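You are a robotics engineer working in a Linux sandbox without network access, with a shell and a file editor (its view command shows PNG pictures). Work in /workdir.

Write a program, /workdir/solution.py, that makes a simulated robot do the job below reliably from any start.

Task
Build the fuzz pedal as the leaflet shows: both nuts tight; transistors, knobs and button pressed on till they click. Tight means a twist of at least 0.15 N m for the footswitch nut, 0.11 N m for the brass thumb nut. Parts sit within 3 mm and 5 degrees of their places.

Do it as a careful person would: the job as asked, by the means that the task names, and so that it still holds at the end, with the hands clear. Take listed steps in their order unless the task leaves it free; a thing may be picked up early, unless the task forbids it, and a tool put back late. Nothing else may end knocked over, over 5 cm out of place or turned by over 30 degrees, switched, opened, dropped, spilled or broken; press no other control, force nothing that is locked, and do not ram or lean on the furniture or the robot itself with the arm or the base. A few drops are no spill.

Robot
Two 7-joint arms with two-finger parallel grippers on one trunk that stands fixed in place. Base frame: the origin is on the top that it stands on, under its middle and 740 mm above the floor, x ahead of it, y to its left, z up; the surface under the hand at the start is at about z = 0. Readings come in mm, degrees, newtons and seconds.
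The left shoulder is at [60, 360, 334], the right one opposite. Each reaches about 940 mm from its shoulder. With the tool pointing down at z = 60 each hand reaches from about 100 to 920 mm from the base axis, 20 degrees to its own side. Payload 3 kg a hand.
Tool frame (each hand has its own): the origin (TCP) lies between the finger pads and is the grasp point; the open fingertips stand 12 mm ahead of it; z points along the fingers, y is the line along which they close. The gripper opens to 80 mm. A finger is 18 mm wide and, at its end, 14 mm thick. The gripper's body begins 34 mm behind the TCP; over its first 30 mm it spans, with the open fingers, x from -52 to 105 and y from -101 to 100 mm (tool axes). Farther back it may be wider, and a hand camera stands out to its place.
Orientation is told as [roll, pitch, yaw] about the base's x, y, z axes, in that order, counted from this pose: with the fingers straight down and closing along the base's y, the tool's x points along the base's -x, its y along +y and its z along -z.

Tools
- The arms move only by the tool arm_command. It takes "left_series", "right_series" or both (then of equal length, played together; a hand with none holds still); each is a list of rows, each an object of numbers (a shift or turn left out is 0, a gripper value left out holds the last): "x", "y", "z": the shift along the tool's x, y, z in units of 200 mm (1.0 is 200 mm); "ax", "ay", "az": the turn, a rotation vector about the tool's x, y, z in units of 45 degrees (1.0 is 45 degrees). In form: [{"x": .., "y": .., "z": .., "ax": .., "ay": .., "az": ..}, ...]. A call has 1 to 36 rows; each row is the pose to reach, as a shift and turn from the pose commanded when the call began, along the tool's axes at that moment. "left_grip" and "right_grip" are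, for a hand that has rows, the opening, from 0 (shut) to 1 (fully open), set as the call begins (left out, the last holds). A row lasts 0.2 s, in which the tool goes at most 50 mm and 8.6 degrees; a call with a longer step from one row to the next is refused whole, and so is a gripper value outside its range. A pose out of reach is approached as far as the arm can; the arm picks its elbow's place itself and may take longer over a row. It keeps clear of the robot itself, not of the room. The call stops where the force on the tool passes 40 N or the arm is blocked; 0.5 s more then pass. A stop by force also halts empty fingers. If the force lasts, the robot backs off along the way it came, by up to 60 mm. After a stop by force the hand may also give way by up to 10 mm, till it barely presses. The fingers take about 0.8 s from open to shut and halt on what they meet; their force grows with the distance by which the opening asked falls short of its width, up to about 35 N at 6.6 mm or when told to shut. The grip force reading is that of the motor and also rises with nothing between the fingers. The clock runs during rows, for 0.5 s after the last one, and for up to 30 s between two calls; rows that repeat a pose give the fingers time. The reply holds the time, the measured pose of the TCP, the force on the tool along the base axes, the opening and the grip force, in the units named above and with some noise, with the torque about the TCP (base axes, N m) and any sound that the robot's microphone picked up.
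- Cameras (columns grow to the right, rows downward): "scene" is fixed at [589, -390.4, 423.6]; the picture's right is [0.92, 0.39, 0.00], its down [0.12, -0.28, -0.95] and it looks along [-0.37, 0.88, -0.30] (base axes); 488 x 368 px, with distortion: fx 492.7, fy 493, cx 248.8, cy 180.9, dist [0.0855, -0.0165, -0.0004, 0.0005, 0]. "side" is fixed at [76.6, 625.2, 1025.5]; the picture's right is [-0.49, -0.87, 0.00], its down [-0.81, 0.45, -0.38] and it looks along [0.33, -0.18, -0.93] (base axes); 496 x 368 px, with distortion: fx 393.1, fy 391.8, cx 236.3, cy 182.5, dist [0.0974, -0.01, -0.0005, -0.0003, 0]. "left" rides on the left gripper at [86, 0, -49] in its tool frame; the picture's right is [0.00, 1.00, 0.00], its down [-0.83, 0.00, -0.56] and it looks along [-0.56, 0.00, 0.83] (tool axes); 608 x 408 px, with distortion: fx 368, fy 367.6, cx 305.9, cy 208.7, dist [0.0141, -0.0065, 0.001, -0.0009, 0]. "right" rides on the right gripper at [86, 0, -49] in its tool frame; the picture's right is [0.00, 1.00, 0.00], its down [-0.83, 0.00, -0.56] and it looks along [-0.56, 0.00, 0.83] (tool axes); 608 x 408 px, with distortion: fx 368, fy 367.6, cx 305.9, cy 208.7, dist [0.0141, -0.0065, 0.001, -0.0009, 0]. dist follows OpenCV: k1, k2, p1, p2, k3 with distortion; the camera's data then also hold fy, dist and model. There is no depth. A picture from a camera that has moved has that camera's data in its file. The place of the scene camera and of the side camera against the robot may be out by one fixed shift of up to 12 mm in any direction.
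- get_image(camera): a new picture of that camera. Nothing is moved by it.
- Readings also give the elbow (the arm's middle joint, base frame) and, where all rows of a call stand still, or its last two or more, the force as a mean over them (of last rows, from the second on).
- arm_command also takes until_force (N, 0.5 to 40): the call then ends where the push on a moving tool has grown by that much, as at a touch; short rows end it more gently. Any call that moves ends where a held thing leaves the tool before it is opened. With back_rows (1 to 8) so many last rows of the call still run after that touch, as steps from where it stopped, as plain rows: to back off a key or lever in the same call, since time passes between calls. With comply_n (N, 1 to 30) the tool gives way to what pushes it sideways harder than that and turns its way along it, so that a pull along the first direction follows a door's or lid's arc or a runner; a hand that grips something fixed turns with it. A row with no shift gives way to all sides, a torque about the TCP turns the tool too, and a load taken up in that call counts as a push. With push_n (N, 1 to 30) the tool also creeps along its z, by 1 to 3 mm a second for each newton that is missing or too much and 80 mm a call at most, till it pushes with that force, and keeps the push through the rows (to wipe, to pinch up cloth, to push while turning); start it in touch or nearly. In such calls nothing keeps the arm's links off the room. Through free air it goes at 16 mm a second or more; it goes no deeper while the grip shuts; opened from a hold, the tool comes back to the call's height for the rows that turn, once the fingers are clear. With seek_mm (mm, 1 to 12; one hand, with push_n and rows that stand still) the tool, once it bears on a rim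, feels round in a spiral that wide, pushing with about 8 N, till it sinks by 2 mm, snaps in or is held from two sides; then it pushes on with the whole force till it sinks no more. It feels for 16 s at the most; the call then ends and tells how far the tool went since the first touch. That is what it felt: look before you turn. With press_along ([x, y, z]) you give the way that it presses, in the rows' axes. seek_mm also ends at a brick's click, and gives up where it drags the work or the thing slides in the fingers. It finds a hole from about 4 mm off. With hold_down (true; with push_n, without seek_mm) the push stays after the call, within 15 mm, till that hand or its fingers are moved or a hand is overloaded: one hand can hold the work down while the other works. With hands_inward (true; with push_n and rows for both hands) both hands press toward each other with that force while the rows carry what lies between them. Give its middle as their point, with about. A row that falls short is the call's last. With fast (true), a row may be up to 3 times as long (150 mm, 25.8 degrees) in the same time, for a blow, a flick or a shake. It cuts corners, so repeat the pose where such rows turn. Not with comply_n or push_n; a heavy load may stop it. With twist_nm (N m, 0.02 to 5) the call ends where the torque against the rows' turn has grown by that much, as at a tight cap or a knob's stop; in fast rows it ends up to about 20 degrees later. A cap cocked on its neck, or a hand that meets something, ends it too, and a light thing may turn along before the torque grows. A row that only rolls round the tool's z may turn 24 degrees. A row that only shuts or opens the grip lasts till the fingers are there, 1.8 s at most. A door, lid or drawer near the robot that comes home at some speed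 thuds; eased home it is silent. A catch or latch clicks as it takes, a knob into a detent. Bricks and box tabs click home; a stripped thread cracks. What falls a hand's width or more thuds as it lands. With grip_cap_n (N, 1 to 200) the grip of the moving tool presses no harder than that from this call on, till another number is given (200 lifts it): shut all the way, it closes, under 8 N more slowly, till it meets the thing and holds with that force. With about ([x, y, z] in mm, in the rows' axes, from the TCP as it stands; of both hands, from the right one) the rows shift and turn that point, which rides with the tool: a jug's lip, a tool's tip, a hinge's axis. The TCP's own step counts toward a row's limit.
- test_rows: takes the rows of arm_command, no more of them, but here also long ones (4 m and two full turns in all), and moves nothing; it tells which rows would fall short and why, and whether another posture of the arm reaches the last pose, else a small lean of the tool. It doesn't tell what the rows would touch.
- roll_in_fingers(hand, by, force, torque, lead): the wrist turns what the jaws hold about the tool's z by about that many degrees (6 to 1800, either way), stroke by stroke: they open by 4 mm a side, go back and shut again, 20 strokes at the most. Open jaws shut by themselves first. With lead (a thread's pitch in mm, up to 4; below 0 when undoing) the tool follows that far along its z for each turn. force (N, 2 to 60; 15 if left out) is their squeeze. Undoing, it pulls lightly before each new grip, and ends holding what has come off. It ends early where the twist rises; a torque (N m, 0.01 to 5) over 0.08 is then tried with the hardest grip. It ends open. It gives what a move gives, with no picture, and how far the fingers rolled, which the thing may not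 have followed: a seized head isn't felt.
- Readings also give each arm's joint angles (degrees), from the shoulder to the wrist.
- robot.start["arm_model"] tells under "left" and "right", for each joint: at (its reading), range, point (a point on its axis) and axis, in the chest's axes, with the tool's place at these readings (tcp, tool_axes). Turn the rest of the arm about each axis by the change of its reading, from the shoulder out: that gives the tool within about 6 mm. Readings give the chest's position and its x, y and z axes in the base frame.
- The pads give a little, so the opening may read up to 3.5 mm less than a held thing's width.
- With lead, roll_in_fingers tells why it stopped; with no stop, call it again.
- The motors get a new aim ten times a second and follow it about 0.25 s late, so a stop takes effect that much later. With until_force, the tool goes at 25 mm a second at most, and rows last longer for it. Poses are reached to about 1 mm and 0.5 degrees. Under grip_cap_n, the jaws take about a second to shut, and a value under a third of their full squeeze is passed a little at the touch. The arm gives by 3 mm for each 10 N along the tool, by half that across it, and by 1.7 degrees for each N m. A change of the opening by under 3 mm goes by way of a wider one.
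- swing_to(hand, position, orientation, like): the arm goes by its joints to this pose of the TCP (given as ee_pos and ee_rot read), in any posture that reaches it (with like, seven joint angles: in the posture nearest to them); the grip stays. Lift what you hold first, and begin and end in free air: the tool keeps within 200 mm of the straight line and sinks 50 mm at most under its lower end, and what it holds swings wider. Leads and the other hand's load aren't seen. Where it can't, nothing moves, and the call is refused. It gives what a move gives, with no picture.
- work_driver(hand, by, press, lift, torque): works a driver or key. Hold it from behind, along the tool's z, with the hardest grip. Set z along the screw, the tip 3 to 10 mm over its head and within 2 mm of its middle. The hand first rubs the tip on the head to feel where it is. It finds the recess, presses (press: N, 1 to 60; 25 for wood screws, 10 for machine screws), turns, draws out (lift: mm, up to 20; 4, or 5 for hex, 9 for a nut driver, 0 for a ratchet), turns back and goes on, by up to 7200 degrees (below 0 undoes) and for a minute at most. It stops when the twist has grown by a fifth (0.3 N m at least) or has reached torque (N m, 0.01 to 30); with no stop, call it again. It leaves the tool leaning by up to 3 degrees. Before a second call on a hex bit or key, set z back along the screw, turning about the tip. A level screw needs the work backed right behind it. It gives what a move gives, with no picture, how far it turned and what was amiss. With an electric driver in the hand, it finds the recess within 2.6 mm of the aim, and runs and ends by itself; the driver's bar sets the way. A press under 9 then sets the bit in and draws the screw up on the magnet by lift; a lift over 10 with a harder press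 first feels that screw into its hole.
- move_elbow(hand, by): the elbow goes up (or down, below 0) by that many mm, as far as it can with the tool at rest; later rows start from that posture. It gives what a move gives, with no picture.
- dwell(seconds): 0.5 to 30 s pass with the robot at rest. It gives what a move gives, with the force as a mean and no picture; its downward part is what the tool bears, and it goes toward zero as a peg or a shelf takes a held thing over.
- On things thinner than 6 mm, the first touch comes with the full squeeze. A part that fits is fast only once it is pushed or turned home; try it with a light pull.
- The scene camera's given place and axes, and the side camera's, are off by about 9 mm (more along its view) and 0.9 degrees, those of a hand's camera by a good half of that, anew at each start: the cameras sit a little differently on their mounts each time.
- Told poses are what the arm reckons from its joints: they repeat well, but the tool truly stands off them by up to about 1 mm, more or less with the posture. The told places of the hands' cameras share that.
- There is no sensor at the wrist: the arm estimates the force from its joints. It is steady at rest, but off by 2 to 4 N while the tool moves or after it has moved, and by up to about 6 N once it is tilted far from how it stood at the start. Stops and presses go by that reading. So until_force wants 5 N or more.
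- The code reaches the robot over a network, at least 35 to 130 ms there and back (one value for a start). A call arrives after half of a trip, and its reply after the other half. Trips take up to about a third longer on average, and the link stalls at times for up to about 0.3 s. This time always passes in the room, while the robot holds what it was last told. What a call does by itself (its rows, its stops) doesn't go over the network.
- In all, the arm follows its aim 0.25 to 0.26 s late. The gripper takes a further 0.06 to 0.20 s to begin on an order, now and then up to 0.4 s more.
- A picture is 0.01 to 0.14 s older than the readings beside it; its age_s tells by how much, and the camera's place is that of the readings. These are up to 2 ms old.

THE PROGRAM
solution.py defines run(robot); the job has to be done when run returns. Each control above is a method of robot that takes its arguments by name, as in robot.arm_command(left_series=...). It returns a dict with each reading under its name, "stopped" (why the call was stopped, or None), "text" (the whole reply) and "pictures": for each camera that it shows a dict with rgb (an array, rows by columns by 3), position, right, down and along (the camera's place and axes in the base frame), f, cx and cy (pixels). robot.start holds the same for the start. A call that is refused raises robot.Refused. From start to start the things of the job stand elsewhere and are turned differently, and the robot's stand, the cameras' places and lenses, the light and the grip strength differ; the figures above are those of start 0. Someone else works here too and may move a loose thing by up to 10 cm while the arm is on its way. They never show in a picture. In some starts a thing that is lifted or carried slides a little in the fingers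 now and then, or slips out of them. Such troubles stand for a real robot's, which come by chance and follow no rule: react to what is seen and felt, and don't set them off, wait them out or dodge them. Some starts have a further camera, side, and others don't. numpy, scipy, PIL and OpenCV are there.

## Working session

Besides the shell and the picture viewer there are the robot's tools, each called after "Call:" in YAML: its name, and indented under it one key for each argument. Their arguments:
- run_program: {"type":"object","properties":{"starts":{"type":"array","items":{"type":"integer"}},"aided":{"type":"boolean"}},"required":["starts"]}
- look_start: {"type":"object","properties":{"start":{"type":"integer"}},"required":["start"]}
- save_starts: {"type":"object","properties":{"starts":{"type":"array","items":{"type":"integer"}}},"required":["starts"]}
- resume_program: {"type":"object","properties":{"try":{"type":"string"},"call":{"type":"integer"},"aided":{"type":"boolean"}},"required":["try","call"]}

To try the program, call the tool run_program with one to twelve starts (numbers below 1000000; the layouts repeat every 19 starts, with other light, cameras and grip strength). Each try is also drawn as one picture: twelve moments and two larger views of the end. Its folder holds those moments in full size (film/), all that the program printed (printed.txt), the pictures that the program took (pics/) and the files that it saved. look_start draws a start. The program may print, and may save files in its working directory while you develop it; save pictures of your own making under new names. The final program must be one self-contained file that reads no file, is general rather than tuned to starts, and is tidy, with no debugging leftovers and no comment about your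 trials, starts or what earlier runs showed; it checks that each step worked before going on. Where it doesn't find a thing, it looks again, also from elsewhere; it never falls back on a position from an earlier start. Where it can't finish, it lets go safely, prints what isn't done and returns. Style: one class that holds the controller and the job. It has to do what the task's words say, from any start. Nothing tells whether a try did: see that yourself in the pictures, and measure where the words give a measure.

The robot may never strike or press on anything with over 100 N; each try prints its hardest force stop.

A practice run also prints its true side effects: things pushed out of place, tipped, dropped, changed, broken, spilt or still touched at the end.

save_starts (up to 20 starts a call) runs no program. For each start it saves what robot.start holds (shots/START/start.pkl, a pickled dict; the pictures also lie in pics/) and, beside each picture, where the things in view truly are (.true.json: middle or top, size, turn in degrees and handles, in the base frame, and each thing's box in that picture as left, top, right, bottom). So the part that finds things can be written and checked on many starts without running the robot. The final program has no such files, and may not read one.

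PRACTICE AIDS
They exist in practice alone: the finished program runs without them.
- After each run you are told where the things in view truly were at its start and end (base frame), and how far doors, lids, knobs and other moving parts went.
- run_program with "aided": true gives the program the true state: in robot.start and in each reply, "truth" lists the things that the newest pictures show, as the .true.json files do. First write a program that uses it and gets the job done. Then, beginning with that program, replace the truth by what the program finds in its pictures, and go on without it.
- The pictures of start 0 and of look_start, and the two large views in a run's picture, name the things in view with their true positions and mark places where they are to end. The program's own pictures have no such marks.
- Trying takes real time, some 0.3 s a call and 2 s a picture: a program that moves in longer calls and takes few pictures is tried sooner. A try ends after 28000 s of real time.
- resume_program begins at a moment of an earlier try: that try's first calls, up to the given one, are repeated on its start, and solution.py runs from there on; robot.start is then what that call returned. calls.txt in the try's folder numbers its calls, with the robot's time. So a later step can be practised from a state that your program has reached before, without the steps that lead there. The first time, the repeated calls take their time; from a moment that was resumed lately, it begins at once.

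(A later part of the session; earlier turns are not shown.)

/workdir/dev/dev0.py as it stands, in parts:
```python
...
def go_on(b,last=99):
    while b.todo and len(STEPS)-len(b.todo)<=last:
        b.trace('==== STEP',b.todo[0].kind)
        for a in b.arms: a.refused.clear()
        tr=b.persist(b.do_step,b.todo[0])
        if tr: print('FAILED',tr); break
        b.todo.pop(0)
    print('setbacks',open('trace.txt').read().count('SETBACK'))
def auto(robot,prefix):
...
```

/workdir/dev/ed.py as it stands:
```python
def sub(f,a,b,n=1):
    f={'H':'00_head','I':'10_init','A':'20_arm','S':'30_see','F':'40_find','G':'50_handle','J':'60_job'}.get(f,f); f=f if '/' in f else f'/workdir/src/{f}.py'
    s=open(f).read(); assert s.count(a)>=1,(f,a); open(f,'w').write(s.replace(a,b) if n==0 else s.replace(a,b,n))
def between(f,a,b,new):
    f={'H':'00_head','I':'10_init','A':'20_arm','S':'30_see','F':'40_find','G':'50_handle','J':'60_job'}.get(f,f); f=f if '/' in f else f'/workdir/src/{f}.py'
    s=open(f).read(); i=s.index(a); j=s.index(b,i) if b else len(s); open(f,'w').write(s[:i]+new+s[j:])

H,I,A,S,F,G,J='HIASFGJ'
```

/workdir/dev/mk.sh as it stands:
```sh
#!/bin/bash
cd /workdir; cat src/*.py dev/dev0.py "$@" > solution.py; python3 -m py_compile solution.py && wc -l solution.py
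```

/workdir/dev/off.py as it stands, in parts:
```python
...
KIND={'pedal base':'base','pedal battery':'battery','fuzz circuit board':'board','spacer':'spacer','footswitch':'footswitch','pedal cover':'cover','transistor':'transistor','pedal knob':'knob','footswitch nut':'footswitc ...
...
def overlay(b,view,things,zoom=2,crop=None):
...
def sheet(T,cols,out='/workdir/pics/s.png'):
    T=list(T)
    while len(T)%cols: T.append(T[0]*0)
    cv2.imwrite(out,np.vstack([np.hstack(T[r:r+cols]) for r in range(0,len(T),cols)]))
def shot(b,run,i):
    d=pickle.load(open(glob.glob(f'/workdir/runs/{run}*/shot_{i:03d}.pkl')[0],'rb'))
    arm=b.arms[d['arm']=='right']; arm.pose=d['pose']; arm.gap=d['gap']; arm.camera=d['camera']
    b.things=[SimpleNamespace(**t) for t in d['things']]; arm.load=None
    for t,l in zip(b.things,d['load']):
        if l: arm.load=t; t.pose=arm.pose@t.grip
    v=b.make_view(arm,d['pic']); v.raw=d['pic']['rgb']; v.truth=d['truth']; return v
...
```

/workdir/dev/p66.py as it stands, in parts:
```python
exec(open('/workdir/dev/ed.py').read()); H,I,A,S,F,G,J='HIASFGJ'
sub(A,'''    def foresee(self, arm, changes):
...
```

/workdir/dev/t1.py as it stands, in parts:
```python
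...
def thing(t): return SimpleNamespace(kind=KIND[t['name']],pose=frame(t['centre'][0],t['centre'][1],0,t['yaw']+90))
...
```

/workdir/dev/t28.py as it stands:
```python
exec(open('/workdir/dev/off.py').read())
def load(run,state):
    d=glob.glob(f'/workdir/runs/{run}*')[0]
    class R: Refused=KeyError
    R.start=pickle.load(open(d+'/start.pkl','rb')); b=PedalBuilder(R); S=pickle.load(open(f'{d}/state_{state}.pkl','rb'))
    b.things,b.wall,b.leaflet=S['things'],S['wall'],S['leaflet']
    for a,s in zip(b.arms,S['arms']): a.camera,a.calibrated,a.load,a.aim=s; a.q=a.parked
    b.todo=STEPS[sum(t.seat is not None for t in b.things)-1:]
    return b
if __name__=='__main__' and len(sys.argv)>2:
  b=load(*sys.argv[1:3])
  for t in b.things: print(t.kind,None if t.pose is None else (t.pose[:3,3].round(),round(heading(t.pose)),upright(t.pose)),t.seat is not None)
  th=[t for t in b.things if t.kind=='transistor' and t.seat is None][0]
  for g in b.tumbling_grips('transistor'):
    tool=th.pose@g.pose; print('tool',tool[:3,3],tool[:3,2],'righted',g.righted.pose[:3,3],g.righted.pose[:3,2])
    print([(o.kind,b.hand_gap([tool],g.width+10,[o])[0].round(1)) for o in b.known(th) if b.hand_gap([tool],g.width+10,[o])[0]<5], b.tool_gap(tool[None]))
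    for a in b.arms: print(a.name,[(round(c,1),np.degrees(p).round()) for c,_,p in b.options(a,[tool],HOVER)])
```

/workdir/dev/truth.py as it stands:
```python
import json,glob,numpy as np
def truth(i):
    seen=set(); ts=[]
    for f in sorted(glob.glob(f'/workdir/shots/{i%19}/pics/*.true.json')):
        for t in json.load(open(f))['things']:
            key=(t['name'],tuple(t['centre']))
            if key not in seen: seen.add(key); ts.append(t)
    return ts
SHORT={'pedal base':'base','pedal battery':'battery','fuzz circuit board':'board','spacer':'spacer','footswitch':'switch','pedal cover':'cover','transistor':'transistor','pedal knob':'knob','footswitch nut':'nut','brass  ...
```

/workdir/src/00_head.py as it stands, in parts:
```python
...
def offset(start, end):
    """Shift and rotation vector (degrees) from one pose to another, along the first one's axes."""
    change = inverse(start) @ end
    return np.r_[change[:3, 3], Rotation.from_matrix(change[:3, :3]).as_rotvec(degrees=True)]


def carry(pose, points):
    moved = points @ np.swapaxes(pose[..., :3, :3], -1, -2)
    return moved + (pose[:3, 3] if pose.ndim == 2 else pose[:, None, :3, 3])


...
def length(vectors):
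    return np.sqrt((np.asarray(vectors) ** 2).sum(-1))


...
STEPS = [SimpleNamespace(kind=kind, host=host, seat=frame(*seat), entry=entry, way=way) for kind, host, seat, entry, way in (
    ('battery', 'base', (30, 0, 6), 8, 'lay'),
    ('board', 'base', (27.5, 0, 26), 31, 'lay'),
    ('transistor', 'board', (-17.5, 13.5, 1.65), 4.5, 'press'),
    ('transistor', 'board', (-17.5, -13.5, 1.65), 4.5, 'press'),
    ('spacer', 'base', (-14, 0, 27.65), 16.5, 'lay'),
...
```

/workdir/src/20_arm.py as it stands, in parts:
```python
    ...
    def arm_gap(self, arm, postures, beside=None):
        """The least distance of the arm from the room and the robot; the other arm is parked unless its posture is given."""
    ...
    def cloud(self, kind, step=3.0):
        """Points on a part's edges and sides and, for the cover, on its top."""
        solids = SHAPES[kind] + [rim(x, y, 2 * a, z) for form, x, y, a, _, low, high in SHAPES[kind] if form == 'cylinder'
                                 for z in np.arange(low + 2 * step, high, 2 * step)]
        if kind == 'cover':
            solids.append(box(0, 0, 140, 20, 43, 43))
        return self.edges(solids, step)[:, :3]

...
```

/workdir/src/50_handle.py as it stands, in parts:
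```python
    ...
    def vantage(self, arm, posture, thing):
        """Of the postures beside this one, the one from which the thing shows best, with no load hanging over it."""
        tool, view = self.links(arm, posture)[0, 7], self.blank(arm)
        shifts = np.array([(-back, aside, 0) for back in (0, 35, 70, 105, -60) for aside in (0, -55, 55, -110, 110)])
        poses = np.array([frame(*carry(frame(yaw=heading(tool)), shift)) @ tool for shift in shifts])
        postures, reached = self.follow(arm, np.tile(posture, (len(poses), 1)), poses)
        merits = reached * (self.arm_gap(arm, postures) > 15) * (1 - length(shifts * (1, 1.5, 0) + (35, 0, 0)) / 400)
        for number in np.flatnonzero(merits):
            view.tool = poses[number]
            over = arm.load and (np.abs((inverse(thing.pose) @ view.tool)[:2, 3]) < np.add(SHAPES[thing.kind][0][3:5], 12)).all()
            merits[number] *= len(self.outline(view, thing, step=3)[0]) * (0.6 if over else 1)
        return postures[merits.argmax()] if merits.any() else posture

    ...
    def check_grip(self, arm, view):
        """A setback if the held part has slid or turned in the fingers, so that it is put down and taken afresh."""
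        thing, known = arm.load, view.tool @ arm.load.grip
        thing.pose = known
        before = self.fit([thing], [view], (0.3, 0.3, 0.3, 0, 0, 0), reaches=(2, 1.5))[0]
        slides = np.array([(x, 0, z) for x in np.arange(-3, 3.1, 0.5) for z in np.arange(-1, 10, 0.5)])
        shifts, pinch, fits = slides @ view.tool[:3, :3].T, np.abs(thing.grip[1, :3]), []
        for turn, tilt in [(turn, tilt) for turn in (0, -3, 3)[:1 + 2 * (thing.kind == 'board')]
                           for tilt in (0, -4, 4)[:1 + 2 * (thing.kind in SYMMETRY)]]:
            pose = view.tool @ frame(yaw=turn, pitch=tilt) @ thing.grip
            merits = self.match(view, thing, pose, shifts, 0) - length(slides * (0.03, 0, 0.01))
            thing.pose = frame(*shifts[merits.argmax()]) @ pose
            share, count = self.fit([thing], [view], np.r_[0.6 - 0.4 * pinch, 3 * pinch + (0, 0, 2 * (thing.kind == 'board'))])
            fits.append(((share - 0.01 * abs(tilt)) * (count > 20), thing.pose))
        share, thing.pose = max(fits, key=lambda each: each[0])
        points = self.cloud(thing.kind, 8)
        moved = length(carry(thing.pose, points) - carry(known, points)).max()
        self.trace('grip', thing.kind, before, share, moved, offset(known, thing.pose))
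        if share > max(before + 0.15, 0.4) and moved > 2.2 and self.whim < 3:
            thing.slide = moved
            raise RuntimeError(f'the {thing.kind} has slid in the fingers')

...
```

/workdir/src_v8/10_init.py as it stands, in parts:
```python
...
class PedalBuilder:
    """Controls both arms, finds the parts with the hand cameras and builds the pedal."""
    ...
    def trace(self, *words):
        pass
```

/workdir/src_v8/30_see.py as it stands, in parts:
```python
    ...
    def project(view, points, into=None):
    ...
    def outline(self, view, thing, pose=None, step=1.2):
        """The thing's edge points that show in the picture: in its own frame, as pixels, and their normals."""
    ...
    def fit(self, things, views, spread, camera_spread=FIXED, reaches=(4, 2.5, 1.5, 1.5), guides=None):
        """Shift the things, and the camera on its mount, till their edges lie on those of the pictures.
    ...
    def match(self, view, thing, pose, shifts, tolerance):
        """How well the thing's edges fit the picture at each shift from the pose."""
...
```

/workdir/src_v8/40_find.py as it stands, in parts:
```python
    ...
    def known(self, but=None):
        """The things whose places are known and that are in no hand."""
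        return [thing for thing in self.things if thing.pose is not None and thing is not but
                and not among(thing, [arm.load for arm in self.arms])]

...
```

```bash
cd /workdir; grep -B3 "SETBACK the battery" runs/064_start176/trace.txt runs/064_start173/trace.txt runs/064_start174/trace.txt -h | grep -v locate | cut -c1-150 | tr -s ' '; sed -n '/STEP footswitch nut/,/stroke/p' runs/064_start189/trace.txt | cut -c1-150 | tr -s ' ' | grep -v "SETBACK\|locate"; sed -n '/^.5[01].s/,/^.56.s/p' runs/064_start173/trace.txt | cut -c1-190 | tr -s ' ' | head -30; ls runs/064_start189 runs/064_start173 | grep state | tr '\n' ' '
```

```text
[150s #71 p27] true in hand [ 0.4 0.1 -0.1] tilt 0 yaw -1
[150s #71 p28] grip battery 0.38 0.75 3.15 [-1.6 0.03 1. 0.03 4.13 0.01]
[150s #71 p28] SETBACK the battery has slid in the fingers
--
[177s #88 p31] true in hand [-0.4 -0. 0.2] tilt 0 yaw -1
[177s #88 p32] grip battery 0.41 0.81 3.07 [-2.19 0.01 0.42 0. 4.24 0. ]
[177s #88 p32] SETBACK the battery has slid in the fingers
--
[208s #108 p36] true in hand [ 0.2 0.4 -1.6] tilt 0 yaw 0
[208s #108 p37] grip battery 0.45 0.82 2.79 [-1.22 -0.09 1.05 -0.02 3.48 0. ]
[208s #108 p37] SETBACK the battery has slid in the fingers
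--
[227s #110 p40] true in hand [-0.4 0.2 0.1] tilt 0 yaw 0
[227s #110 p41] grip battery 0.49 0.83 3.75 [-0.14 0.06 -1.94 0.02 3.88 0.01]
[227s #110 p41] SETBACK the battery has slid in the fingers
--
[207s #107 p36] true in hand [ 0.1 0. -0.7] tilt 0 yaw 0
[207s #107 p37] grip battery 0.54 0.73 3.14 [ 0.07 0.03 -1.51 0.02 -3.44 0.01]
[207s #107 p37] SETBACK the battery has slid in the fingers
[767s #489 p124] ==== STEP footswitch nut
[767s #489 p124] pick footswitch nut left 6.06 [ 0. 0. 17.48 -0. -140. -0. ]
[777s #496 p126] gripped [ 0.32 0.16 0.36 -0.2 -0.1 -0. ] 22.40 [ 0.8 -0.2 1.3]
[777s #497 p126] true in hand [ 0.6 -0.2 -0.7] tilt 0 yaw -48
[777s #497 p127] in hand 0.49 90 [-0.01 -0.04 0.04 0. -0. -0. ]
[789s #504 p127] pick footswitch nut left 5.17 [ 0. 0. 14.5 0. 180. 0. ]
[792s #507 p128] foreseen [ 41.98 37.49 29.04 3.01 -10.62] [ -40. 5. 88. -167. -23. 166. 12.]
[792s #507 p128] pick footswitch nut left 5.34 [ 0. 0. 14.5 0. 180. 0. ]
[796s #510 p129] foreseen [ 26.69 24.02 0.87 -12.38] [ -53. 8. 97. -169. -34. 166. 47.]
[796s #510 p129] pick footswitch nut left 6.24 [ 0. 0. 14.5 0. 180. 0. ]
[801s #512 p129] swing ended elsewhere left [ -32. 4. 92. -167. -16. 167. -75.] [ -31. 5. 90. -167. -20. 167. -72.]
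[801s #513 p130] foreseen [ 44.88 37.81 25.69 2.2 -11.45] [ -31. 5. 90. -167. -20. 167. -72.]
[801s #513 p130] pick footswitch nut left 5.96 [ 0. 0. 14.5 0. 180. 0. ]
[808s #516 p131] foreseen [ 22.88 23.45 0.37 -12.62] [ -55. 9. 104. -170. -36. 165. 100.]
[808s #516 p131] pick footswitch nut left 6.21 [ 0. 0. 14.5 0. 180. 0. ]
[814s #517 p131] swing ended elsewhere left [ -44. 6. 102. -169. -27. 167. -95.] [ -43. 7. 100. -169. -30. 166. -93.]
[814s #518 p132] foreseen [ 32.12 19.64 -0.35 -13.24] [ -43. 7. 100. -169. -30. 166. -93.]
[814s #518 p132] pick footswitch nut left 5.76 [ 0. 0. 14.5 0. 180. 0. ]
[817s #521 p133] foreseen [ 54.17 41.69 28.62 3.09 -10.7 ] [ -34. 3. 94. -168. -13. 167. -77.]
[817s #521 p133] pick footswitch nut left 6.34 [ 0. 0. 14.5 0. 180. 0. ]
[822s #523 p133] swing ended elsewhere left [ -54. 9. 109. -172. -36. 166. -119.] [ -51. 10. 104. -171. -41. 165. -116.]
[826s #528 p135] gripped [-0.55 -0. 0.21 0.1 0.1 -0.13] 22.40 [-0.4 0. 2.7]
[826s #529 p135] true in hand [-0.3 -0.7 -0.8] tilt 0 yaw 162
[826s #529 p136] in hand 0.60 95 [ 0. -0.07 0.22 0. -0. 0. ]
[832s #532 p136] true in hand [-1.3 -0.2 0.2] tilt 0 yaw 163
[832s #532 p137] grip footswitch nut 0.62 0.53 0.59 [-0.02 0.04 0.34 -0. 1.14 0. ]
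[833s #534 p137] true in hand [-0.9 -0.3 0.8] tilt 0 yaw 163
[833s #534 p138] grip footswitch nut 0.72 0.63 0.49 [ 0. 0.03 0.37 -0. 0.55 -0. ]
[834s #535 p138] over [ -0.21 0.5 -23.34 -0.1 0.1 -0.15]
[836s #536 p138] down 9 [ 0.47 0.13 -1.24 -0.1 0.1 -0.15] [-1.9 -0.6 1. ]
[839s #537 p138] stroke 140 140.00 False 2.94 22.40
[507s #335 p103] pick knob left 28.43 [ 4. 0. 18.71 -0. -125. -0. ]
[517s #339 p103] swing ended elsewhere left [ -59. 66. 79. -142. -44. 76. -1.] [ -59. 62. 78. -142. -42. 78. -4.]
[518s #340 p103] swing ended elsewhere left [ -57. 68. 74. -141. -48. 78. -1.] [ -56. 63. 73. -141. -45. 81. -4.]
[518s #341 p104] locate knob 0.84 124 [ 0.04 0.92 -0.01 -0. 0. -0.02] [67. 66.]
[520s #343 p105] locate knob 0.84 120 [-0.33 -0.38 -0.12 0. 0. 0.26] [113.]
[522s #344 p105] SETBACK the fingers met something on the way to the knob
[524s #346 p105] pick knob left 28.86 [ 4. 0. 18.71 -0. -125. -0. ]
[526s #348 p106] locate knob 0.88 124 [-0.3 0.05 -0.02 0. 0. -0.01] [72. 72.]
[528s #350 p107] locate knob 0.81 120 [ 0.06 0.08 -0.02 0. 0. -0.54] [136.]
[530s #351 p107] SETBACK the fingers met something on the way to the knob
[532s #353 p107] pick knob left 28.96 [ 4. 0. 18.71 -0. -125. -0. ]
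[534s #355 p108] locate knob 0.85 124 [-0.41 -0.34 -0.02 0. -0. -0.01] [68. 68.]
[536s #357 p109] locate knob 0.81 120 [ 0.42 0.09 0.16 0. -0. 0.16] [136.]
[538s #358 p109] SETBACK the fingers met something on the way to the knob
[540s #360 p109] pick knob left 31.78 [ 7. 0. 22.22 -0. -122. -0. ]
[546s #363 p110] locate knob 0.83 123 [-0.27 -0.78 -0.02 0. 0. 0. ] [65. 65.]
[548s #365 p111] locate knob 0.84 120 [ 0.05 -0.11 0.01 0. -0. -0.25] [130.]
[551s #367 p111] gripped [ 0.85 -0.61 -0.35 0.16 0. -0.22] 15.60 [-0.9 -0.7 -2.5]
[551s #368 p111] true in hand [ 0.6 -0.5 -0.6] tilt 0 yaw -103
[551s #368 p112] in hand 0.67 102 [ 0.02 -0.63 -0.1 -0. 0. -0.04]
[563s #375 p112] pick thumb nut left 8.21 [ 0. 0. 14.5 0. 180. 0. ]
state_136.pkl state_171.pkl state_202.pkl state_232.pkl state_250.pkl state_269.pkl state_287.pkl state_320.pkl state_529.pkl state_708.pkl state_726.pkl state_743.pkl state_782.pkl state_109.pkl state_149.pkl state_181.pkl state_212.pkl state_234.pkl state_269.pkl state_287.pkl state_336.pkl state_489.pkl state_687.pkl state_705.pkl state_721.pkl state_737.pkl 
```

```bash
cd /workdir; cat > dev/t50.py <<'E'
exec(open('/workdir/dev/t28.py').read().split("if __name__")[0])
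T=[]
for run,i in (('064_start176',27),('064_start176',28),('064_start176',32),('064_start173',41),('064_start174',37),('064_start175',None)):
    if i is None: continue
    d=glob.glob(f'/workdir/runs/{run}*')[0]
    class R: Refused=KeyError
    R.start=pickle.load(open(d+'/start.pkl','rb')); b=PedalBuilder(R)
    v=shot(b,run,i); t=[t for t in b.things if t.kind=='battery'][0]
    if not v.arm.load: t.pose=t.pose
    T.append(overlay(b,v,[t],3,(640,420)))
    if v.arm.load and len(T)==2:
        b.trace=lambda *w:print(*w)
        try: b.check_grip(v.arm,v)
        except RuntimeError as e: print(e)
        T.append(overlay(b,v,[t],3,(640,420)))
sheet(T,2)
E
python dev/t50.py; cat src/30_see.py | sed -n 1,229p
```

```text
grip battery 0.38263252 0.74723405 3.1452181614316697 [-1.6   0.03  1.    0.03  4.13  0.01]
the battery has slid in the fingers

    # ---------------------------------------------------------------- seeing

    def look(self, arm):
        picture = self.robot.get_image(camera=arm.name)['pictures'][arm.name]
        return self.make_view(arm, picture)

    @staticmethod
    def make_view(arm, picture):
        rgb = cv2.GaussianBlur(np.asarray(picture['rgb'], np.float32), (0, 0), 0.6)
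        fingers = [box(0, side * (arm.gap / 2 + 8), 20, 17, -40, 13) for side in BOTH]
        screens = [(fingers, np.eye(4))] + ([(SHAPES[arm.load.kind], arm.load.grip)] if arm.load else [])
        return SimpleNamespace(
            arm=arm, tool=arm.pose, rgb=rgb, screens=screens, load=arm.load, lines=None, tints=None,
            focal=np.array([picture['f'], picture.get('fy', picture['f'])]),
            centre=np.array([picture['cx'], picture['cy']]), bend=picture.get('dist', np.zeros(5)))

    @staticmethod
    def project(view, points, into=None):
        local = carry(inverse(view.tool @ view.arm.camera) if into is None else into, points)
        depth = np.maximum(local[..., 2], 1)
        x, y = local[..., 0] / depth, local[..., 1] / depth
        square = np.minimum(x * x + y * y, 2)
        k1, k2, p1, p2 = view.bend[:4]
        scale = 1 + square * (k1 + k2 * square) + 2 * (p2 * x + p1 * y)
        return np.stack([(x * scale + p2 * square) * view.focal[0] + view.centre[0],
                         (y * scale + p1 * square) * view.focal[1] + view.centre[1]], -1)

    @staticmethod
    def framed(view, pixels, border=5):
        height, width = np.array(view.rgb.shape[:2]) - 1
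        return (np.abs(pixels[..., 0] - width / 2) < width / 2 - border) & (np.abs(pixels[..., 1] - height / 2) < height / 2 - border)

    @staticmethod
    def sample(view, pixels, image=None):
        grid = pixels.reshape(len(pixels), -1, 2).astype(np.float32)
        values = cv2.remap(view.rgb if image is None else image, grid, None, cv2.INTER_LINEAR)
        return values.reshape(*pixels.shape[:-1], -1)

    @staticmethod
    def stroke(start, end, step):
        """Points along a straight edge, each with its direction."""
        span = np.subtract(end, start)
        size = length(span)
        count = int(np.ceil(size / step / (1 + size / 80)))
        return np.r_[start, span / max(size, 1e-6)] + np.r_[span, 0, 0, 0] * ((np.arange(count) + 0.5) / max(count, 1))[:, None]

    def edges(self, solids, step):
        """Points on the edges of the solids, each with its direction."""
        key, found = (*solids, step), []
        if key not in self.known_edges:
            for form, x, y, a, b, low, high in solids:
                if form == 'box':
                    ring = [(x - a, y - b), (x + a, y - b), (x + a, y + b), (x - a, y + b)]
                    for corner, before in zip(ring, ring[-1:] + ring):
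                        found.append(self.stroke((*corner, low), (*corner, high), step))
                        found += [self.stroke((*corner, z), (*before, z), step) for z in {low, high}]
                else:
                    turn = np.linspace(0, 2 * np.pi, max(12, int(2 * np.pi * a / step)), endpoint=False)
                    c, s = np.cos(turn), np.sin(turn)
                    found += [np.c_[x + r * c, y + r * s, z + 0 * c, -s, c, 0 * c] for z, r in {(low, a), (high, b)}]
            self.known_edges[key] = np.vstack(found)
        return self.known_edges[key]

    def flanks(self, solids, eye, step):
        """Points on the sides of the cylinders as they are seen from the eye, each with its direction."""
        found = [np.zeros((0, 6))]
        for _, x, y, a, b, low, high in (each for each in solids if each[0] == 'cylinder'):
            toward = np.arctan2(eye[1] - y, eye[0] - x)
            aside = np.arccos(a / max(a, np.hypot(eye[0] - x, eye[1] - y)))
            for angle in (toward - aside, toward + aside):
                c, s = np.cos(angle), np.sin(angle)
                found.append(self.stroke((x + a * c, y + a * s, low), (x + b * c, y + b * s, high), step))
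        return np.vstack(found)

    @staticmethod
    def hidden(points, eye, solids, grow=-0.1):
        """Which points have one of the solids between them and the eye."""
        rays = eye - points
        rays[np.abs(rays) < 1e-9] = 1e-9
        covered = np.zeros(len(points), bool)
        for form, x, y, a, b, low, high in solids:
            if low == high:
                continue
            if form == 'cylinder':
                a = b = min(a, b)
            one = (np.array([x - a - grow, y - b - grow, low - 0.01]) - points) / rays
            two = (np.array([x + a + grow, y + b + grow, high + grow]) - points) / rays
            enter, leave = np.minimum(one, two), np.maximum(one, two)
            if form == 'cylinder':
                off = points[:, :2] - (x, y)
                square, mixed = (rays[:, :2] ** 2).sum(1), (off * rays[:, :2]).sum(1)
                root = np.sqrt(np.maximum(mixed ** 2 - square * ((off ** 2).sum(1) - (a + grow) ** 2), 0))
                enter[:, :2], leave[:, :2] = ((-mixed - root) / square)[:, None], ((root - mixed) / square)[:, None]
            covered |= np.maximum(enter.max(1), 0) < np.minimum(leave.min(1), 1)
        return covered

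    @staticmethod
    def round_off(points, directions, eye, radius=2.0):
        """The battery's edge points moved onto the outline of its rounded edges, and which ones lie on it."""
        half = np.abs(points).max(0) / (1, 1, 2)
        points = points - (0, 0, half[2])
        core = points.clip(radius - half, half - radius)
        normals = np.cross(directions, eye - core - (0, 0, half[2]))
        normals *= np.sign((normals * (points - core)).sum(1, keepdims=True)) / length(normals)[:, None]
        seen = (normals * (points - core) >= 0).all(1) & ((points == core).sum(1) == 1)
        return core + radius * normals + (0, 0, half[2]), seen

    def in_sight(self, view, points, thing=None):
        """Which points are in the picture and not behind the fingers, their load or a known thing."""
        eye = (view.tool @ view.arm.camera)[:3, 3]
        seen = self.framed(view, self.project(view, points))
        screens = [(solids, view.tool @ pose) for solids, pose in view.screens[:1 if thing and thing is view.load else 2]]
        screens += [(SHAPES[other.kind], other.pose) for other in self.known(thing)
                    if len(points) and length(other.pose[:3, 3] - points).min() < 160]
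        for solids, pose in screens:
            into = inverse(pose)
            seen &= ~self.hidden(carry(into, points), carry(into, eye), solids, 0.3)
        return seen

    def outline(self, view, thing, pose=None, step=1.2):
        """The thing's edge points that show in the picture: in its own frame, as pixels, and their normals."""
        pose = thing.pose if pose is None else pose
        eye = (inverse(pose) @ view.tool @ view.arm.camera)[:3, 3]
        points, directions = np.hsplit(np.vstack([self.edges(SHAPES[thing.kind], step), self.flanks(SHAPES[thing.kind], eye, step)]), 2)
        if thing.kind == 'battery':
            points, seen = self.round_off(points, directions, eye)
        else:
            seen = ~self.hidden(points, eye, SHAPES[thing.kind])
        seen &= self.in_sight(view, carry(pose, points), thing)
        pixels = self.project(view, carry(pose, points[seen]))
        along = self.project(view, carry(pose, points[seen] + 0.05 * directions[seen])) - pixels
        return points[seen], pixels, along[:, ::-1] * (-1, 1) / (length(along)[:, None] + 1e-9)

    def nearest_edges(self, view, pixels, normals, reach):
        """How far along its normal each pixel is from an edge in the picture, and how clear that edge is."""
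        steps = np.arange(-reach - 1, reach + 1.01, 0.5)
        colours = self.sample(view, pixels[:, None] + steps[:, None] * normals[:, None])
        slope = length(colours[:, 2:] - colours[:, :-2])
        contrast = slope / (colours[:, 1:-1].mean(2) + 25)
        peaks = (slope[:, 1:-1] >= slope[:, :-2]) & (slope[:, 1:-1] > slope[:, 2:])
        merit = peaks * np.minimum(contrast[:, 1:-1], 0.3) * np.exp(-1.5 * (steps[2:-2] / reach) ** 2)
        rows, best = np.arange(len(pixels)), merit.argmax(1) + 1
        before, peak, after = slope[rows, best - 1], slope[rows, best], slope[rows, best + 1]
        misses = steps[best + 1] + 0.25 * (before - after) / np.minimum(before - 2 * peak + after, -1e-6)
        return misses, np.clip((contrast[rows, best] - 0.03) / 0.1, 0, 1) * peaks.any(1)

    def fit(self, things, views, spread, camera_spread=FIXED, reaches=(4, 2.5, 1.5, 1.5), guides=None):
        """Shift the things, and the camera on its mount, till their edges lie on those of the pictures.

        The spreads say how far each may be off along and about its axes. Guides, poses of the things as the
        camera saw them, stand in for the pictures. Gives the share of edge points that were found, and their number.
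        """
        arm = views[0].arm
        stiffness = 2 / (np.r_[np.tile(spread, len(things)), camera_spread] + 1e-4) ** 2
        total = np.zeros(len(stiffness))
        for reach in reaches:
            blocks = []
            for number, thing in enumerate(things):
                for view in (view for view in views if not guides or (number, id(view)) in guides):
                    points, pixels, normals = self.outline(view, thing)
                    if len(points) < 4:
                        continue
                    into = inverse(view.tool @ arm.camera) @ thing.pose
                    local = carry(into, points)
                    pull = np.c_[normals, -(normals * local[:, :2]).sum(1) / local[:, 2]] * view.focal[0] / local[:, 2:]
                    rates = np.zeros((len(points), len(total)))
                    own = pull @ into[:3, :3]
                    rates[:, 6 * number:6 * number + 6] = np.c_[own, np.radians(np.cross(points, own))]
                    rates[:, -6:] = -np.c_[pull, np.radians(np.cross(local, pull))]
                    misses, clear = self.nearest_edges(view, pixels, normals, reach)
                    if guides:
                        misses = ((self.project(view, points, guides[number, id(view)]) - pixels) * normals).sum(1)
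                        clear = np.ones(len(points))
                    blocks.append((rates, misses, clear))
            if not blocks:
                return 0.0, 0
            rates, misses, clear = map(np.concatenate, zip(*blocks))
            change = np.zeros(len(total))
            for _ in range(8):
                weighted = rates.T * (clear / (1 + ((misses - rates @ change) / (reach / 3.5)) ** 2) ** 2)
                change = np.linalg.solve(weighted @ rates + np.diag(stiffness), weighted @ misses - stiffness * total)
            total += change
            for thing, own in zip(things, change.reshape(-1, 6)):
                thing.pose = thing.pose @ nudge(own)
            arm.camera = arm.camera @ nudge(change[-6:])
        return np.mean(np.minimum(2 * clear, 1) * (np.abs(misses - rates @ change) < 0.9)), len(misses)

    @staticmethod
    def line_maps(view):
        """For two tolerances and eight directions, how clearly (0 to 255) an edge with that normal is near each pixel."""
        if view.lines is None:
            level = cv2.blur(view.rgb.mean(2), (3, 3)) + 25
            across, down = (cv2.Sobel(view.rgb, -1, *order, scale=1 / 8) / level[..., None] for order in ((1, 0), (0, 1)))
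            maps = []
            for angle in np.arange(8) * np.pi / 8:
                c, s = float(np.cos(angle)), float(np.sin(angle))
                normal, along = (np.sqrt(cv2.transform(slope * slope, np.ones((1, 3))))
                                 for slope in (across * c + down * s, down * c - across * s))
                merit = np.clip((normal - 1.3 * along - 0.015) * 2550, 0, 255).astype(np.uint8)
                maps.append([cv2.GaussianBlur(cv2.dilate(merit, np.ones((size, size))), (0, 0), 0.5 * size) for size in (3, 6)])
            view.lines = np.swapaxes(maps, 0, 1)
        return view.lines

    def match(self, view, thing, pose, shifts, tolerance):
        """How well the thing's edges fit the picture at each shift from the pose."""
        points, _, normals = self.outline(view, thing, pose, 2.5)
        if len(points) < 8:
            return np.zeros(len(shifts))
        keep = slice(None, None, len(points) // 120 + 1)
        pixels = self.project(view, carry(pose, points[keep]) + shifts[:, None])
        turn = np.round(np.arctan2(normals[keep, 1], normals[keep, 0]) * 8 / np.pi).astype(int) % 8
        inside = self.framed(view, pixels, 1)
        columns, rows = np.moveaxis(np.round(pixels).astype(int) * inside[..., None], -1, 0)
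        return (self.line_maps(view)[tolerance][turn, rows, columns] * inside).mean(1) / 255

    def search(self, view, thing, radius, turns=(0,), depths=(0,)):
        """Put the thing where it fits the picture best: within the radius, among the turns and the shifts along the view."""
        camera = view.tool @ view.arm.camera
        pixel = length((camera - thing.pose)[:3, 3]) / view.focal[0]
        tolerance = int(radius > 25 * pixel)
        steps = np.arange(0, radius, (2 * tolerance + 1.5) * pixel)
        steps = np.r_[-steps[:0:-1], steps]
        shifts = np.stack(np.meshgrid(steps, steps, 0), -1).reshape(-1, 3)
        shifts = shifts[length(shifts) <= radius]
        poses = [frame(*camera[:3, 2] * depth) @ turned(thing.pose, thing.pose[:3, 3], turn) for turn in turns for depth in depths]
        scores = np.array([self.match(view, thing, pose, shifts, tolerance) for pose in poses])
        number, shift = np.unravel_index(scores.argmax(), scores.shape)
        thing.pose = frame(*shifts[shift]) @ poses[number]
```

View /workdir/pics/s.png

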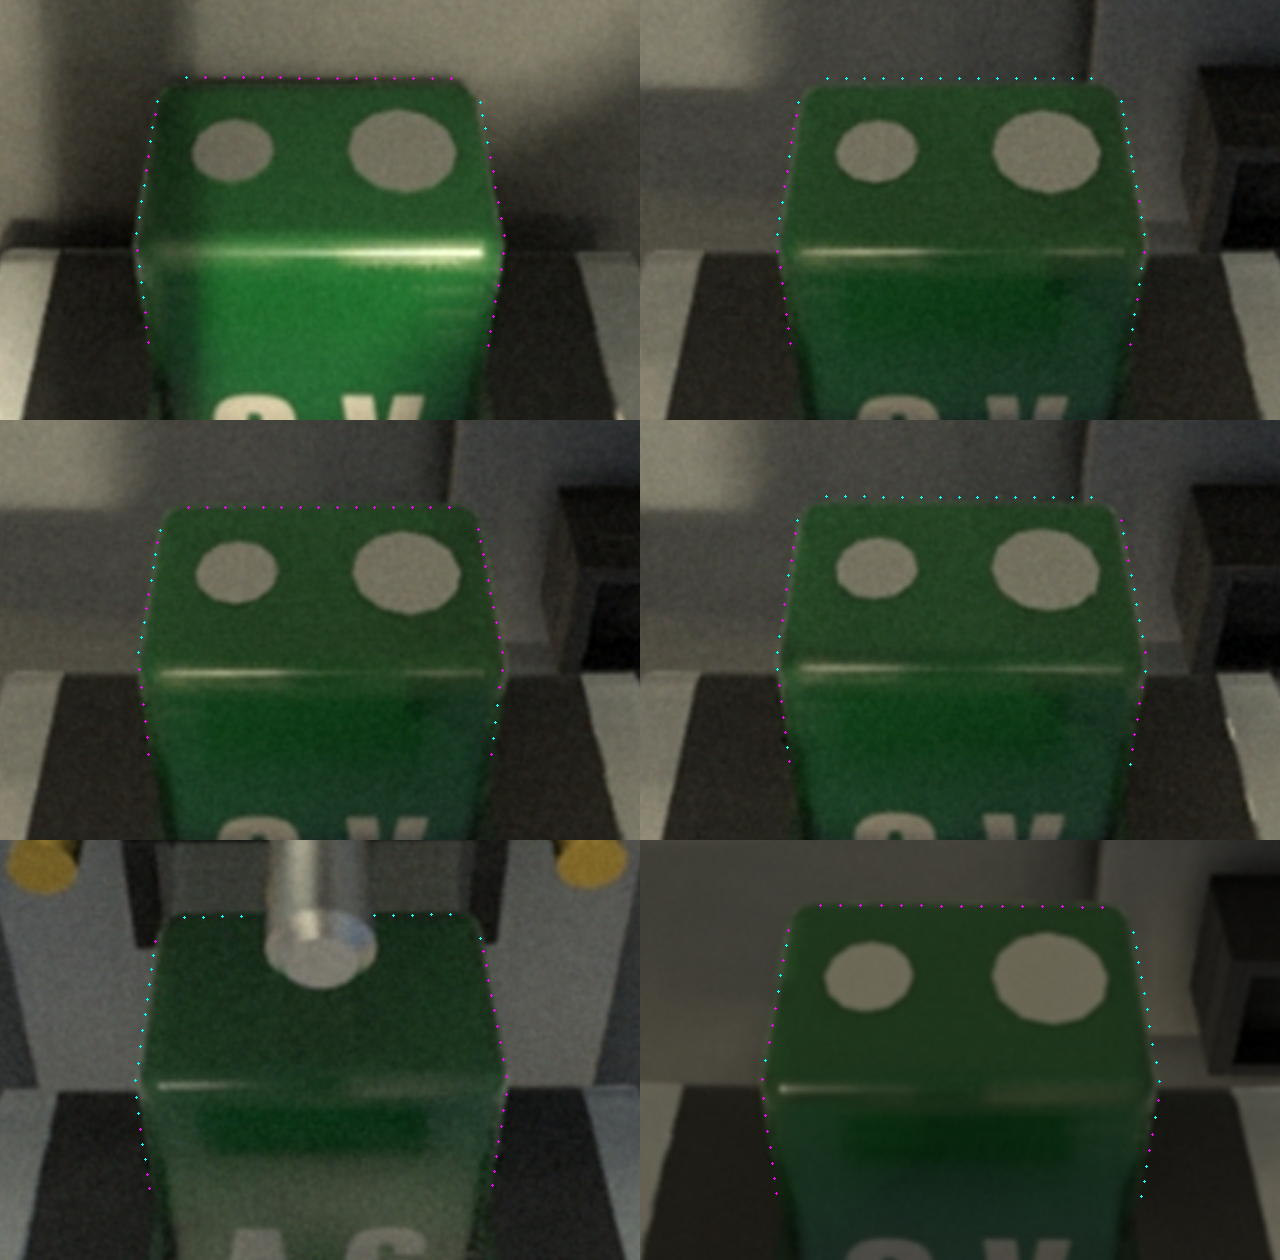

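```bash
cd /workdir; cat > dev/t51.py <<'E'
exec(open('/workdir/dev/off.py').read())
import re
rows=[]
for d in sorted(glob.glob('/workdir/runs/06[34]_*')+glob.glob('/workdir/runs/056_*')):
    class R: Refused=KeyError
    R.start=pickle.load(open(d+'/start.pkl','rb')); b=PedalBuilder(R); run=d.split('/')[-1]
    for l in open(d+'/trace.txt'):
        m=re.match(r'\[\d+s #\d+ p(\d+)\] grip ([a-z ]+) ([\d.]+) ([\d.]+) ([\d.]+)',l)
        if not m: continue
        i,kind,before,share,moved=int(m[1]),m[2],*map(float,m.groups()[2:])
        if moved<2.2 : continue
        v=shot(b,run,i); t=v.arm.load; known=v.tool@t.grip
        tr=min((u for u in v.truth if KIND.get(u['name'])==kind),key=lambda u:length(u['centre']-known[:3,3]),default=None)
        if tr is None: continue
        dd=(tr['centre']-carry(known,np.array([0,0,tr['size'][2]/2-.3])))@v.tool[:3,:3]
        out=[]
        for sp,re_ in ((0.3,(2,1.5)),(0.3,(4,2.5,1.5)),(0.2,(5,3,1.5))):
            t.pose=known; s=b.fit([t],[v],(sp,sp,sp,0,0,0),reaches=re_)[0]; out.append(f'{s:.2f}/{length((t.pose-known)[:3,3]):.1f}'+('*' if share>max(s+.15,.4) else ' '))
        print(run[4:],i,kind,f'share {share} moved {moved}',*out,'true',dd.round(1),tr['tilt'])
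E
python dev/t51.py
```

```text
start134 76 footswitch share 0.73 moved 2.66 0.81/0.2  0.85/0.2  0.73/0.1  true [-0.1  0.1 -0.2] 0
start136 38 battery share 0.79 moved 3.16 0.73/0.1  0.73/0.1  0.67/0.1  true [1.6 0.3 0.2] 0
start136 39 battery share 0.74 moved 3.02 0.84/0.2  0.83/0.2  0.65/0.2  true [ 1.6  0.6 -0.6] 0
start138 74 footswitch share 0.8 moved 2.37 0.92/0.3  0.92/0.3  0.24/0.0* true [ 0.1 -0.1  0.4] 0
start143 53 board share 0.78 moved 2.23 0.27/0.0* 0.29/0.1* 0.27/0.2* true [-1.3 -0.2  0. ] 0
start145 36 battery share 0.85 moved 3.62 0.73/0.0  0.78/0.0  0.69/0.0* true [-0.1 -1.4 -0.3] 0
start146 38 battery share 0.89 moved 2.49 0.74/0.0  0.74/0.0  0.70/0.0* true [-0.6  0.8 -0.2] 0
start152 33 battery share 0.82 moved 2.53 0.80/0.1  0.74/0.1  0.74/0.1  true [ 0.9  0.2 -0.3] 0
start158 31 board share 0.8 moved 5.43 0.22/0.0* 0.24/0.3* 0.19/0.1* true [0.2 0.1 1.7] 3
start158 80 footswitch share 0.59 moved 2.73 0.56/0.1  0.56/0.1  0.52/0.0  true [ 0.5 -0.  -0.1] 0
start158 81 footswitch share 0.6 moved 2.4 0.44/0.0* 0.63/0.1  0.44/0.0* true [ 0.2 -0.  -0.2] 0
start161 56 battery share 0.91 moved 3.27 0.98/0.3  0.98/0.3  0.68/0.1* true [-0.4  0.3 -0.1] 0
start161 94 footswitch share 0.48 moved 10.83 0.20/0.0* 0.19/0.1* 0.16/0.0* true [ 2.  -0.9 12. ] 7
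start162 37 battery share 0.96 moved 4.62 0.49/0.1* 0.53/0.1* 0.49/0.1* true [0.6 0.5 1.4] 0
start162 41 battery share 0.86 moved 2.57 0.85/0.1  0.83/0.1  0.83/0.1  true [-0.5 -0.3  0.7] 0
start162 76 footswitch share 0.67 moved 2.67 0.64/0.2  0.65/0.2  0.60/0.1  true [ 1.2 -0.8 -0.8] 0
start163 38 battery share 0.94 moved 2.73 0.98/0.2  0.97/0.3  0.57/0.0* true [-0.  -0.3  0.5] 0
start163 78 footswitch share 0.58 moved 2.29 0.36/0.1* 0.36/0.1* 0.35/0.0* true [0.4 0.1 0.5] 0
start163 82 footswitch share 0.51 moved 2.46 0.48/0.1  0.48/0.1  0.46/0.1  true [-0.  -0.5  0.2] 0
start165 35 battery share 0.83 moved 2.46 0.89/0.1  0.89/0.1  0.81/0.1  true [ 0.3  0.5 -0.3] 0
start165 36 battery share 0.94 moved 3.27 0.95/0.1  0.95/0.1  0.93/0.1  true [ 0.6  1.  -0.1] 0
start167 38 battery share 0.82 moved 2.49 0.85/0.2  0.76/0.2  0.56/0.1* true [-0.3  0.2 -0.3] 0
start167 80 footswitch share 0.67 moved 2.64 0.65/0.1  0.65/0.1  0.66/0.1  true [-0.   1.1  0.3] 0
start164 31 battery share 0.7 moved 2.92 0.66/0.1  0.66/0.1  0.64/0.1  true [1.8 1.1 0.1] 0
start164 32 battery share 0.76 moved 2.29 0.71/0.0  0.73/0.0  0.73/0.0  true [ 1.1  0.4 -0.8] 0
start166 40 battery share 0.84 moved 2.4 0.83/0.2  0.88/0.2  0.88/0.1  true [ 0.6 -0.3  0. ] 0
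start173 41 battery share 0.83 moved 3.75 0.49/0.0* 0.77/0.2  0.51/0.0* true [-0.4  0.2  0.1] 0
start173 45 battery share 0.75 moved 2.42 0.69/0.1  0.59/0.1* 0.74/0.1  true [-0.1 -0.5  0.1] 0
start173 46 battery share 0.74 moved 3.83 0.76/0.2  0.73/0.2  0.62/0.0  true [ 0.   0.3 -0.1] 0
start173 89 footswitch share 0.47 moved 2.67 0.46/0.1  0.49/0.1  0.35/0.0  true [1. 0. 0.] 0
start173 90 footswitch share 0.77 moved 2.54 0.63/0.2  0.63/0.2  0.64/0.1  true [ 0.4  0.2 -0.4] 0
start174 37 battery share 0.73 moved 3.14 0.54/0.1* 0.56/0.1* 0.54/0.1* true [ 0.1  0.  -0.7] 0
start174 41 battery share 0.81 moved 2.43 0.69/0.1  0.68/0.1  0.68/0.0  true [ 0.9 -0.  -1.3] 0
start174 42 battery share 0.72 moved 2.52 0.68/0.1  0.65/0.1  0.66/0.1  true [ 0.7 -0.3 -0.5] 0
start176 28 battery share 0.75 moved 3.15 0.38/0.1* 0.39/0.0* 0.34/0.0* true [ 0.4  0.1 -0.1] 0
start176 32 battery share 0.81 moved 3.07 0.41/0.0* 0.41/0.0* 0.42/0.0* true [-0.4 -0.   0.2] 0
start176 37 battery share 0.82 moved 2.79 0.47/0.0* 0.49/0.0* 0.48/0.0* true [ 0.2  0.4 -1.6] 0
start176 90 footswitch share 0.59 moved 4.03 0.72/0.1  0.74/0.1  0.62/0.1  true [-0.   0.7  0.4] 0
start176 163 footswitch nut share 0.7 moved 3.67 0.12/0.0* 0.12/0.0* 0.12/0.0* true [ 0.5 -0.2  3.8] 0
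start178 31 battery share 0.83 moved 4.0 0.43/0.0* 0.43/0.0* 0.43/0.0* true [ 0.9 -0.6  3.7] 1
start178 36 battery share 0.81 moved 2.58 0.88/0.2  0.90/0.2  0.83/0.1  true [ 0.3 -0.2  0.3] 0
start178 41 board share 0.72 moved 3.12 0.33/0.1* 0.37/0.3* 0.36/0.2* true [ 0.7 -0.4  1.1] 1
start187 73 footswitch share 0.78 moved 3.32 0.77/0.1  0.78/0.1  0.78/0.1  true [-0.5  0.5  0.3] 0
start189 33 battery share 0.87 moved 3.44 0.83/0.0  0.85/0.0  0.85/0.0  true [-0.3 -0.4 -1.1] 0
```

```bash
cd /workdir; python - <<'E'
exec(open('/workdir/dev/ed.py').read())
sub(G,'''        points = self.cloud(thing.kind, 8)
        moved = length(carry(thing.pose, points) - carry(known, points)).max()
        self.trace('grip', thing.kind, before, share, moved, offset(known, thing.pose))
        if share > max(before + 0.15, 0.4) and moved > 2.2 and self.whim < 3:
            thing.slide = moved
''','''        points, pixels, normals = self.outline(view, thing)
        moved = length(carry(thing.pose, points) - carry(known, points)).max(initial=0)
        across = np.abs(((pixels - self.project(view, carry(known, points))) * normals).sum(1)).max(initial=0)
        self.trace('grip', thing.kind, before, share, moved, across, offset(known, thing.pose))
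        if share > max(before + 0.15, 0.4) and moved > 2.2 and across > 5 and self.whim < 3:
            thing.slide = moved
''')
sub(G,'''        merits = reached * (self.arm_gap(arm, postures) > 15)''','''        reached &= np.abs(postures - posture).max(1) < 0.6
        merits = reached * (self.arm_gap(arm, postures) > 15)''')
E
cat > dev/t51.py <<'E'
exec(open('/workdir/dev/off.py').read())
import re
rows=[]
for d in sorted(glob.glob('/workdir/runs/06[34]_*')+glob.glob('/workdir/runs/05[26]_*')):
    class R: Refused=KeyError
    R.start=pickle.load(open(d+'/start.pkl','rb')); b=PedalBuilder(R); run=d.split('/')[-1]
    for l in open(d+'/trace.txt'):
        m=re.match(r'\[\d+s #\d+ p(\d+)\] grip ([a-z ]+) ([\d.]+) ([\d.]+) ([\d.]+)',l)
        if not m: continue
        i,kind,before,share,moved=int(m[1]),m[2],*map(float,m.groups()[2:])
        v=shot(b,run,i); t=v.arm.load; known=v.tool@t.grip
        tr=min((u for u in v.truth if KIND.get(u['name'])==kind),key=lambda u:length(u['centre']-known[:3,3]),default=None)
        if tr is None: continue
        dd=(tr['centre']-carry(known,np.array([0,0,tr['size'][2]/2-.3])))@v.tool[:3,:3]
        if (moved<2.2 or share<before+.15) and abs(dd[2])<2.2 and tr['tilt']<2: continue
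        W=[]; b.trace=lambda *w:W.append(w); r=''
        try: b.check_grip(v.arm,v)
        except RuntimeError: r='SLID'
        print(run[4:],i,kind,np.round(W[0][2:6],2),'true',dd.round(1),tr['tilt'],r)
E
python dev/t51.py
```

```text
start111 35 battery [0.67 0.83 1.36 1.84] true [ 0.7 -0.3 -0.4] 0 
start111 57 transistor [0.6  0.67 0.1  0.43] true [-0.   0.4  0.2] 2 
start112 36 battery [0.47 0.85 2.2  4.15] true [-0.  -0.7 -1. ] 0 
start114 82 footswitch [0.36 0.76 1.84 3.67] true [-0.4  0.1 -0.2] 0 
start123 90 footswitch [0.3  0.79 1.65 1.71] true [ 2.5  0.9 -0.5] 0 
start143 53 board [ 0.27  0.78  2.22 10.46] true [-1.3 -0.2  0. ] 0 SLID
start146 38 battery [0.74 0.89 2.43 2.37] true [-0.6  0.8 -0.2] 0 
start158 31 board [ 0.22  0.8   5.44 16.29] true [0.2 0.1 1.7] 3 SLID
start158 81 footswitch [0.44 0.6  1.17 3.51] true [ 0.2 -0.  -0.2] 0 
start161 94 footswitch [ 0.2   0.48 10.58 54.68] true [ 2.  -0.9 12. ] 7 SLID
start162 37 battery [0.49 0.96 2.33 4.65] true [0.6 0.5 1.4] 0 
start163 78 footswitch [0.36 0.58 1.25 3.63] true [0.4 0.1 0.5] 0 
start170 210 knob [0.24 0.26 0.13 0.35] true [-86.7   6.6  70.7] 0 
start173 41 battery [0.49 0.81 0.51 1.14] true [-0.4  0.2  0.1] 0 
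start174 37 battery [0.54 0.73 1.22 1.26] true [ 0.1  0.  -0.7] 0 
start176 28 battery [0.38 0.75 1.76 2.65] true [ 0.4  0.1 -0.1] 0 
start176 32 battery [0.41 0.81 2.58 2.64] true [-0.4 -0.   0.2] 0 
start176 37 battery [0.47 0.82 1.3  2.45] true [ 0.2  0.4 -1.6] 0 
start176 163 footswitch nut [ 0.12  0.7   3.67 14.61] true [ 0.5 -0.2  3.8] 0 SLID
start178 31 battery [0.43 0.83 4.   9.92] true [ 0.9 -0.6  3.7] 1 SLID
start178 41 board [ 0.33  0.72  3.12 15.19] true [ 0.7 -0.4  1.1] 1 SLID
```

```bash
cd /workdir; cat > dev/e36.py <<'E'

def run(robot):
    b=auto(robot,'064'); n=len(STEPS)-len(b.todo)
    def stop(*a): print('reached screw'); print('setbacks',open('trace.txt').read().count('SETBACK')); raise SystemExit
    b.screw=stop
    old=b.call
    def call(c,**a):
        r=old(c,**a)
        if a.get('until_force')==10 and r['stopped']: b.trace('met',r['text'].replace('\n',' / '))
        return r
    b.call=call
    try: go_on(b,n)
    except SystemExit: pass
E
bash dev/mk.sh dev/e36.py
```

```text
2164 solution.py
```

Call:
resume_program:
  try: "064_start174"
  call: 234
  aided: true

```text
start 174: the program ran to its end; ended at 398 s after 35 calls; force stops 0; side effects: none; picture: runs/069_start174/film.png
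truly, at the start (base frame, mm): pedal base middle [286.0, 208.0, 29.0], turned 92.0 degrees; pedal battery middle [435.0, 274.0, 9.0], turned 29.0 degrees; fuzz circuit board middle [233.0, -33.0, 18.0], turned -178.0 degrees; spacer middle [384.0, 61.0, 9.0], turned -169.0 degrees; spacer middle [409.0, 177.0, 9.0], turned 39.0 degrees; footswitch middle [482.0, -78.0, 25.0], turned -169.0 degrees; pedal cover middle [378.0, 412.0, 22.0], turned -155.0 degrees; transistor middle [299.0, 20.0, 8.0], turned -33.0 degrees; pedal knob middle [248.0, 457.0, 8.0], turned 6.0 degrees; transistor middle [473.0, 194.0, 8.0], turned -154.0 degrees; pedal knob middle [97.0, 189.0, 8.0], turned 20.0 degrees; footswitch nut middle [409.0, 129.0, 5.0], turned -113.0 degrees; brass thumb nut middle [438.0, 219.0, 6.0], turned 35.0 degrees; footswitch button middle [195.0, 306.0, 6.0], turned -13.0 degrees; pedal leaflet middle [601.0, 221.0, 133.0], turned -88.0 degrees; switch tip middle [436.0, -135.0, 9.0], turned -90.0 degrees
truly, at the end (base frame, mm): pedal base middle [287.0, 207.0, 29.0], turned 92.0 degrees; pedal battery middle [257.0, 206.0, 15.0], turned 92.0 degrees; fuzz circuit board middle [260.0, 207.0, 44.0], turned 91.0 degrees; spacer middle [301.0, 208.0, 37.0], turned 148.0 degrees; spacer middle [217.0, 205.0, 37.0], turned 85.0 degrees; footswitch middle [349.0, 208.0, 43.0], turned -178.0 degrees; pedal cover middle [287.0, 208.0, 28.0], turned 92.0 degrees; transistor middle [278.0, 194.0, 36.0], turned -18.0 degrees; pedal knob middle [248.0, 457.0, 8.0], turned 6.0 degrees; transistor middle [277.0, 221.0, 36.0], turned -92.0 degrees; pedal knob middle [97.0, 189.0, 8.0], turned 20.0 degrees; footswitch nut middle [409.0, 129.0, 5.0], turned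 -113.0 degrees; brass thumb nut middle [438.0, 219.0, 6.0], turned 35.0 degrees; footswitch button middle [321.0, -40.0, 6.0], turned 2.0 degrees; pedal leaflet middle [601.0, 221.0, 133.0], turned -88.0 degrees; control knob middle [236.0, -135.0, 8.0], turned -90.0 degrees
064_start174 state_234.pkl 1.1
setbacks 0
```

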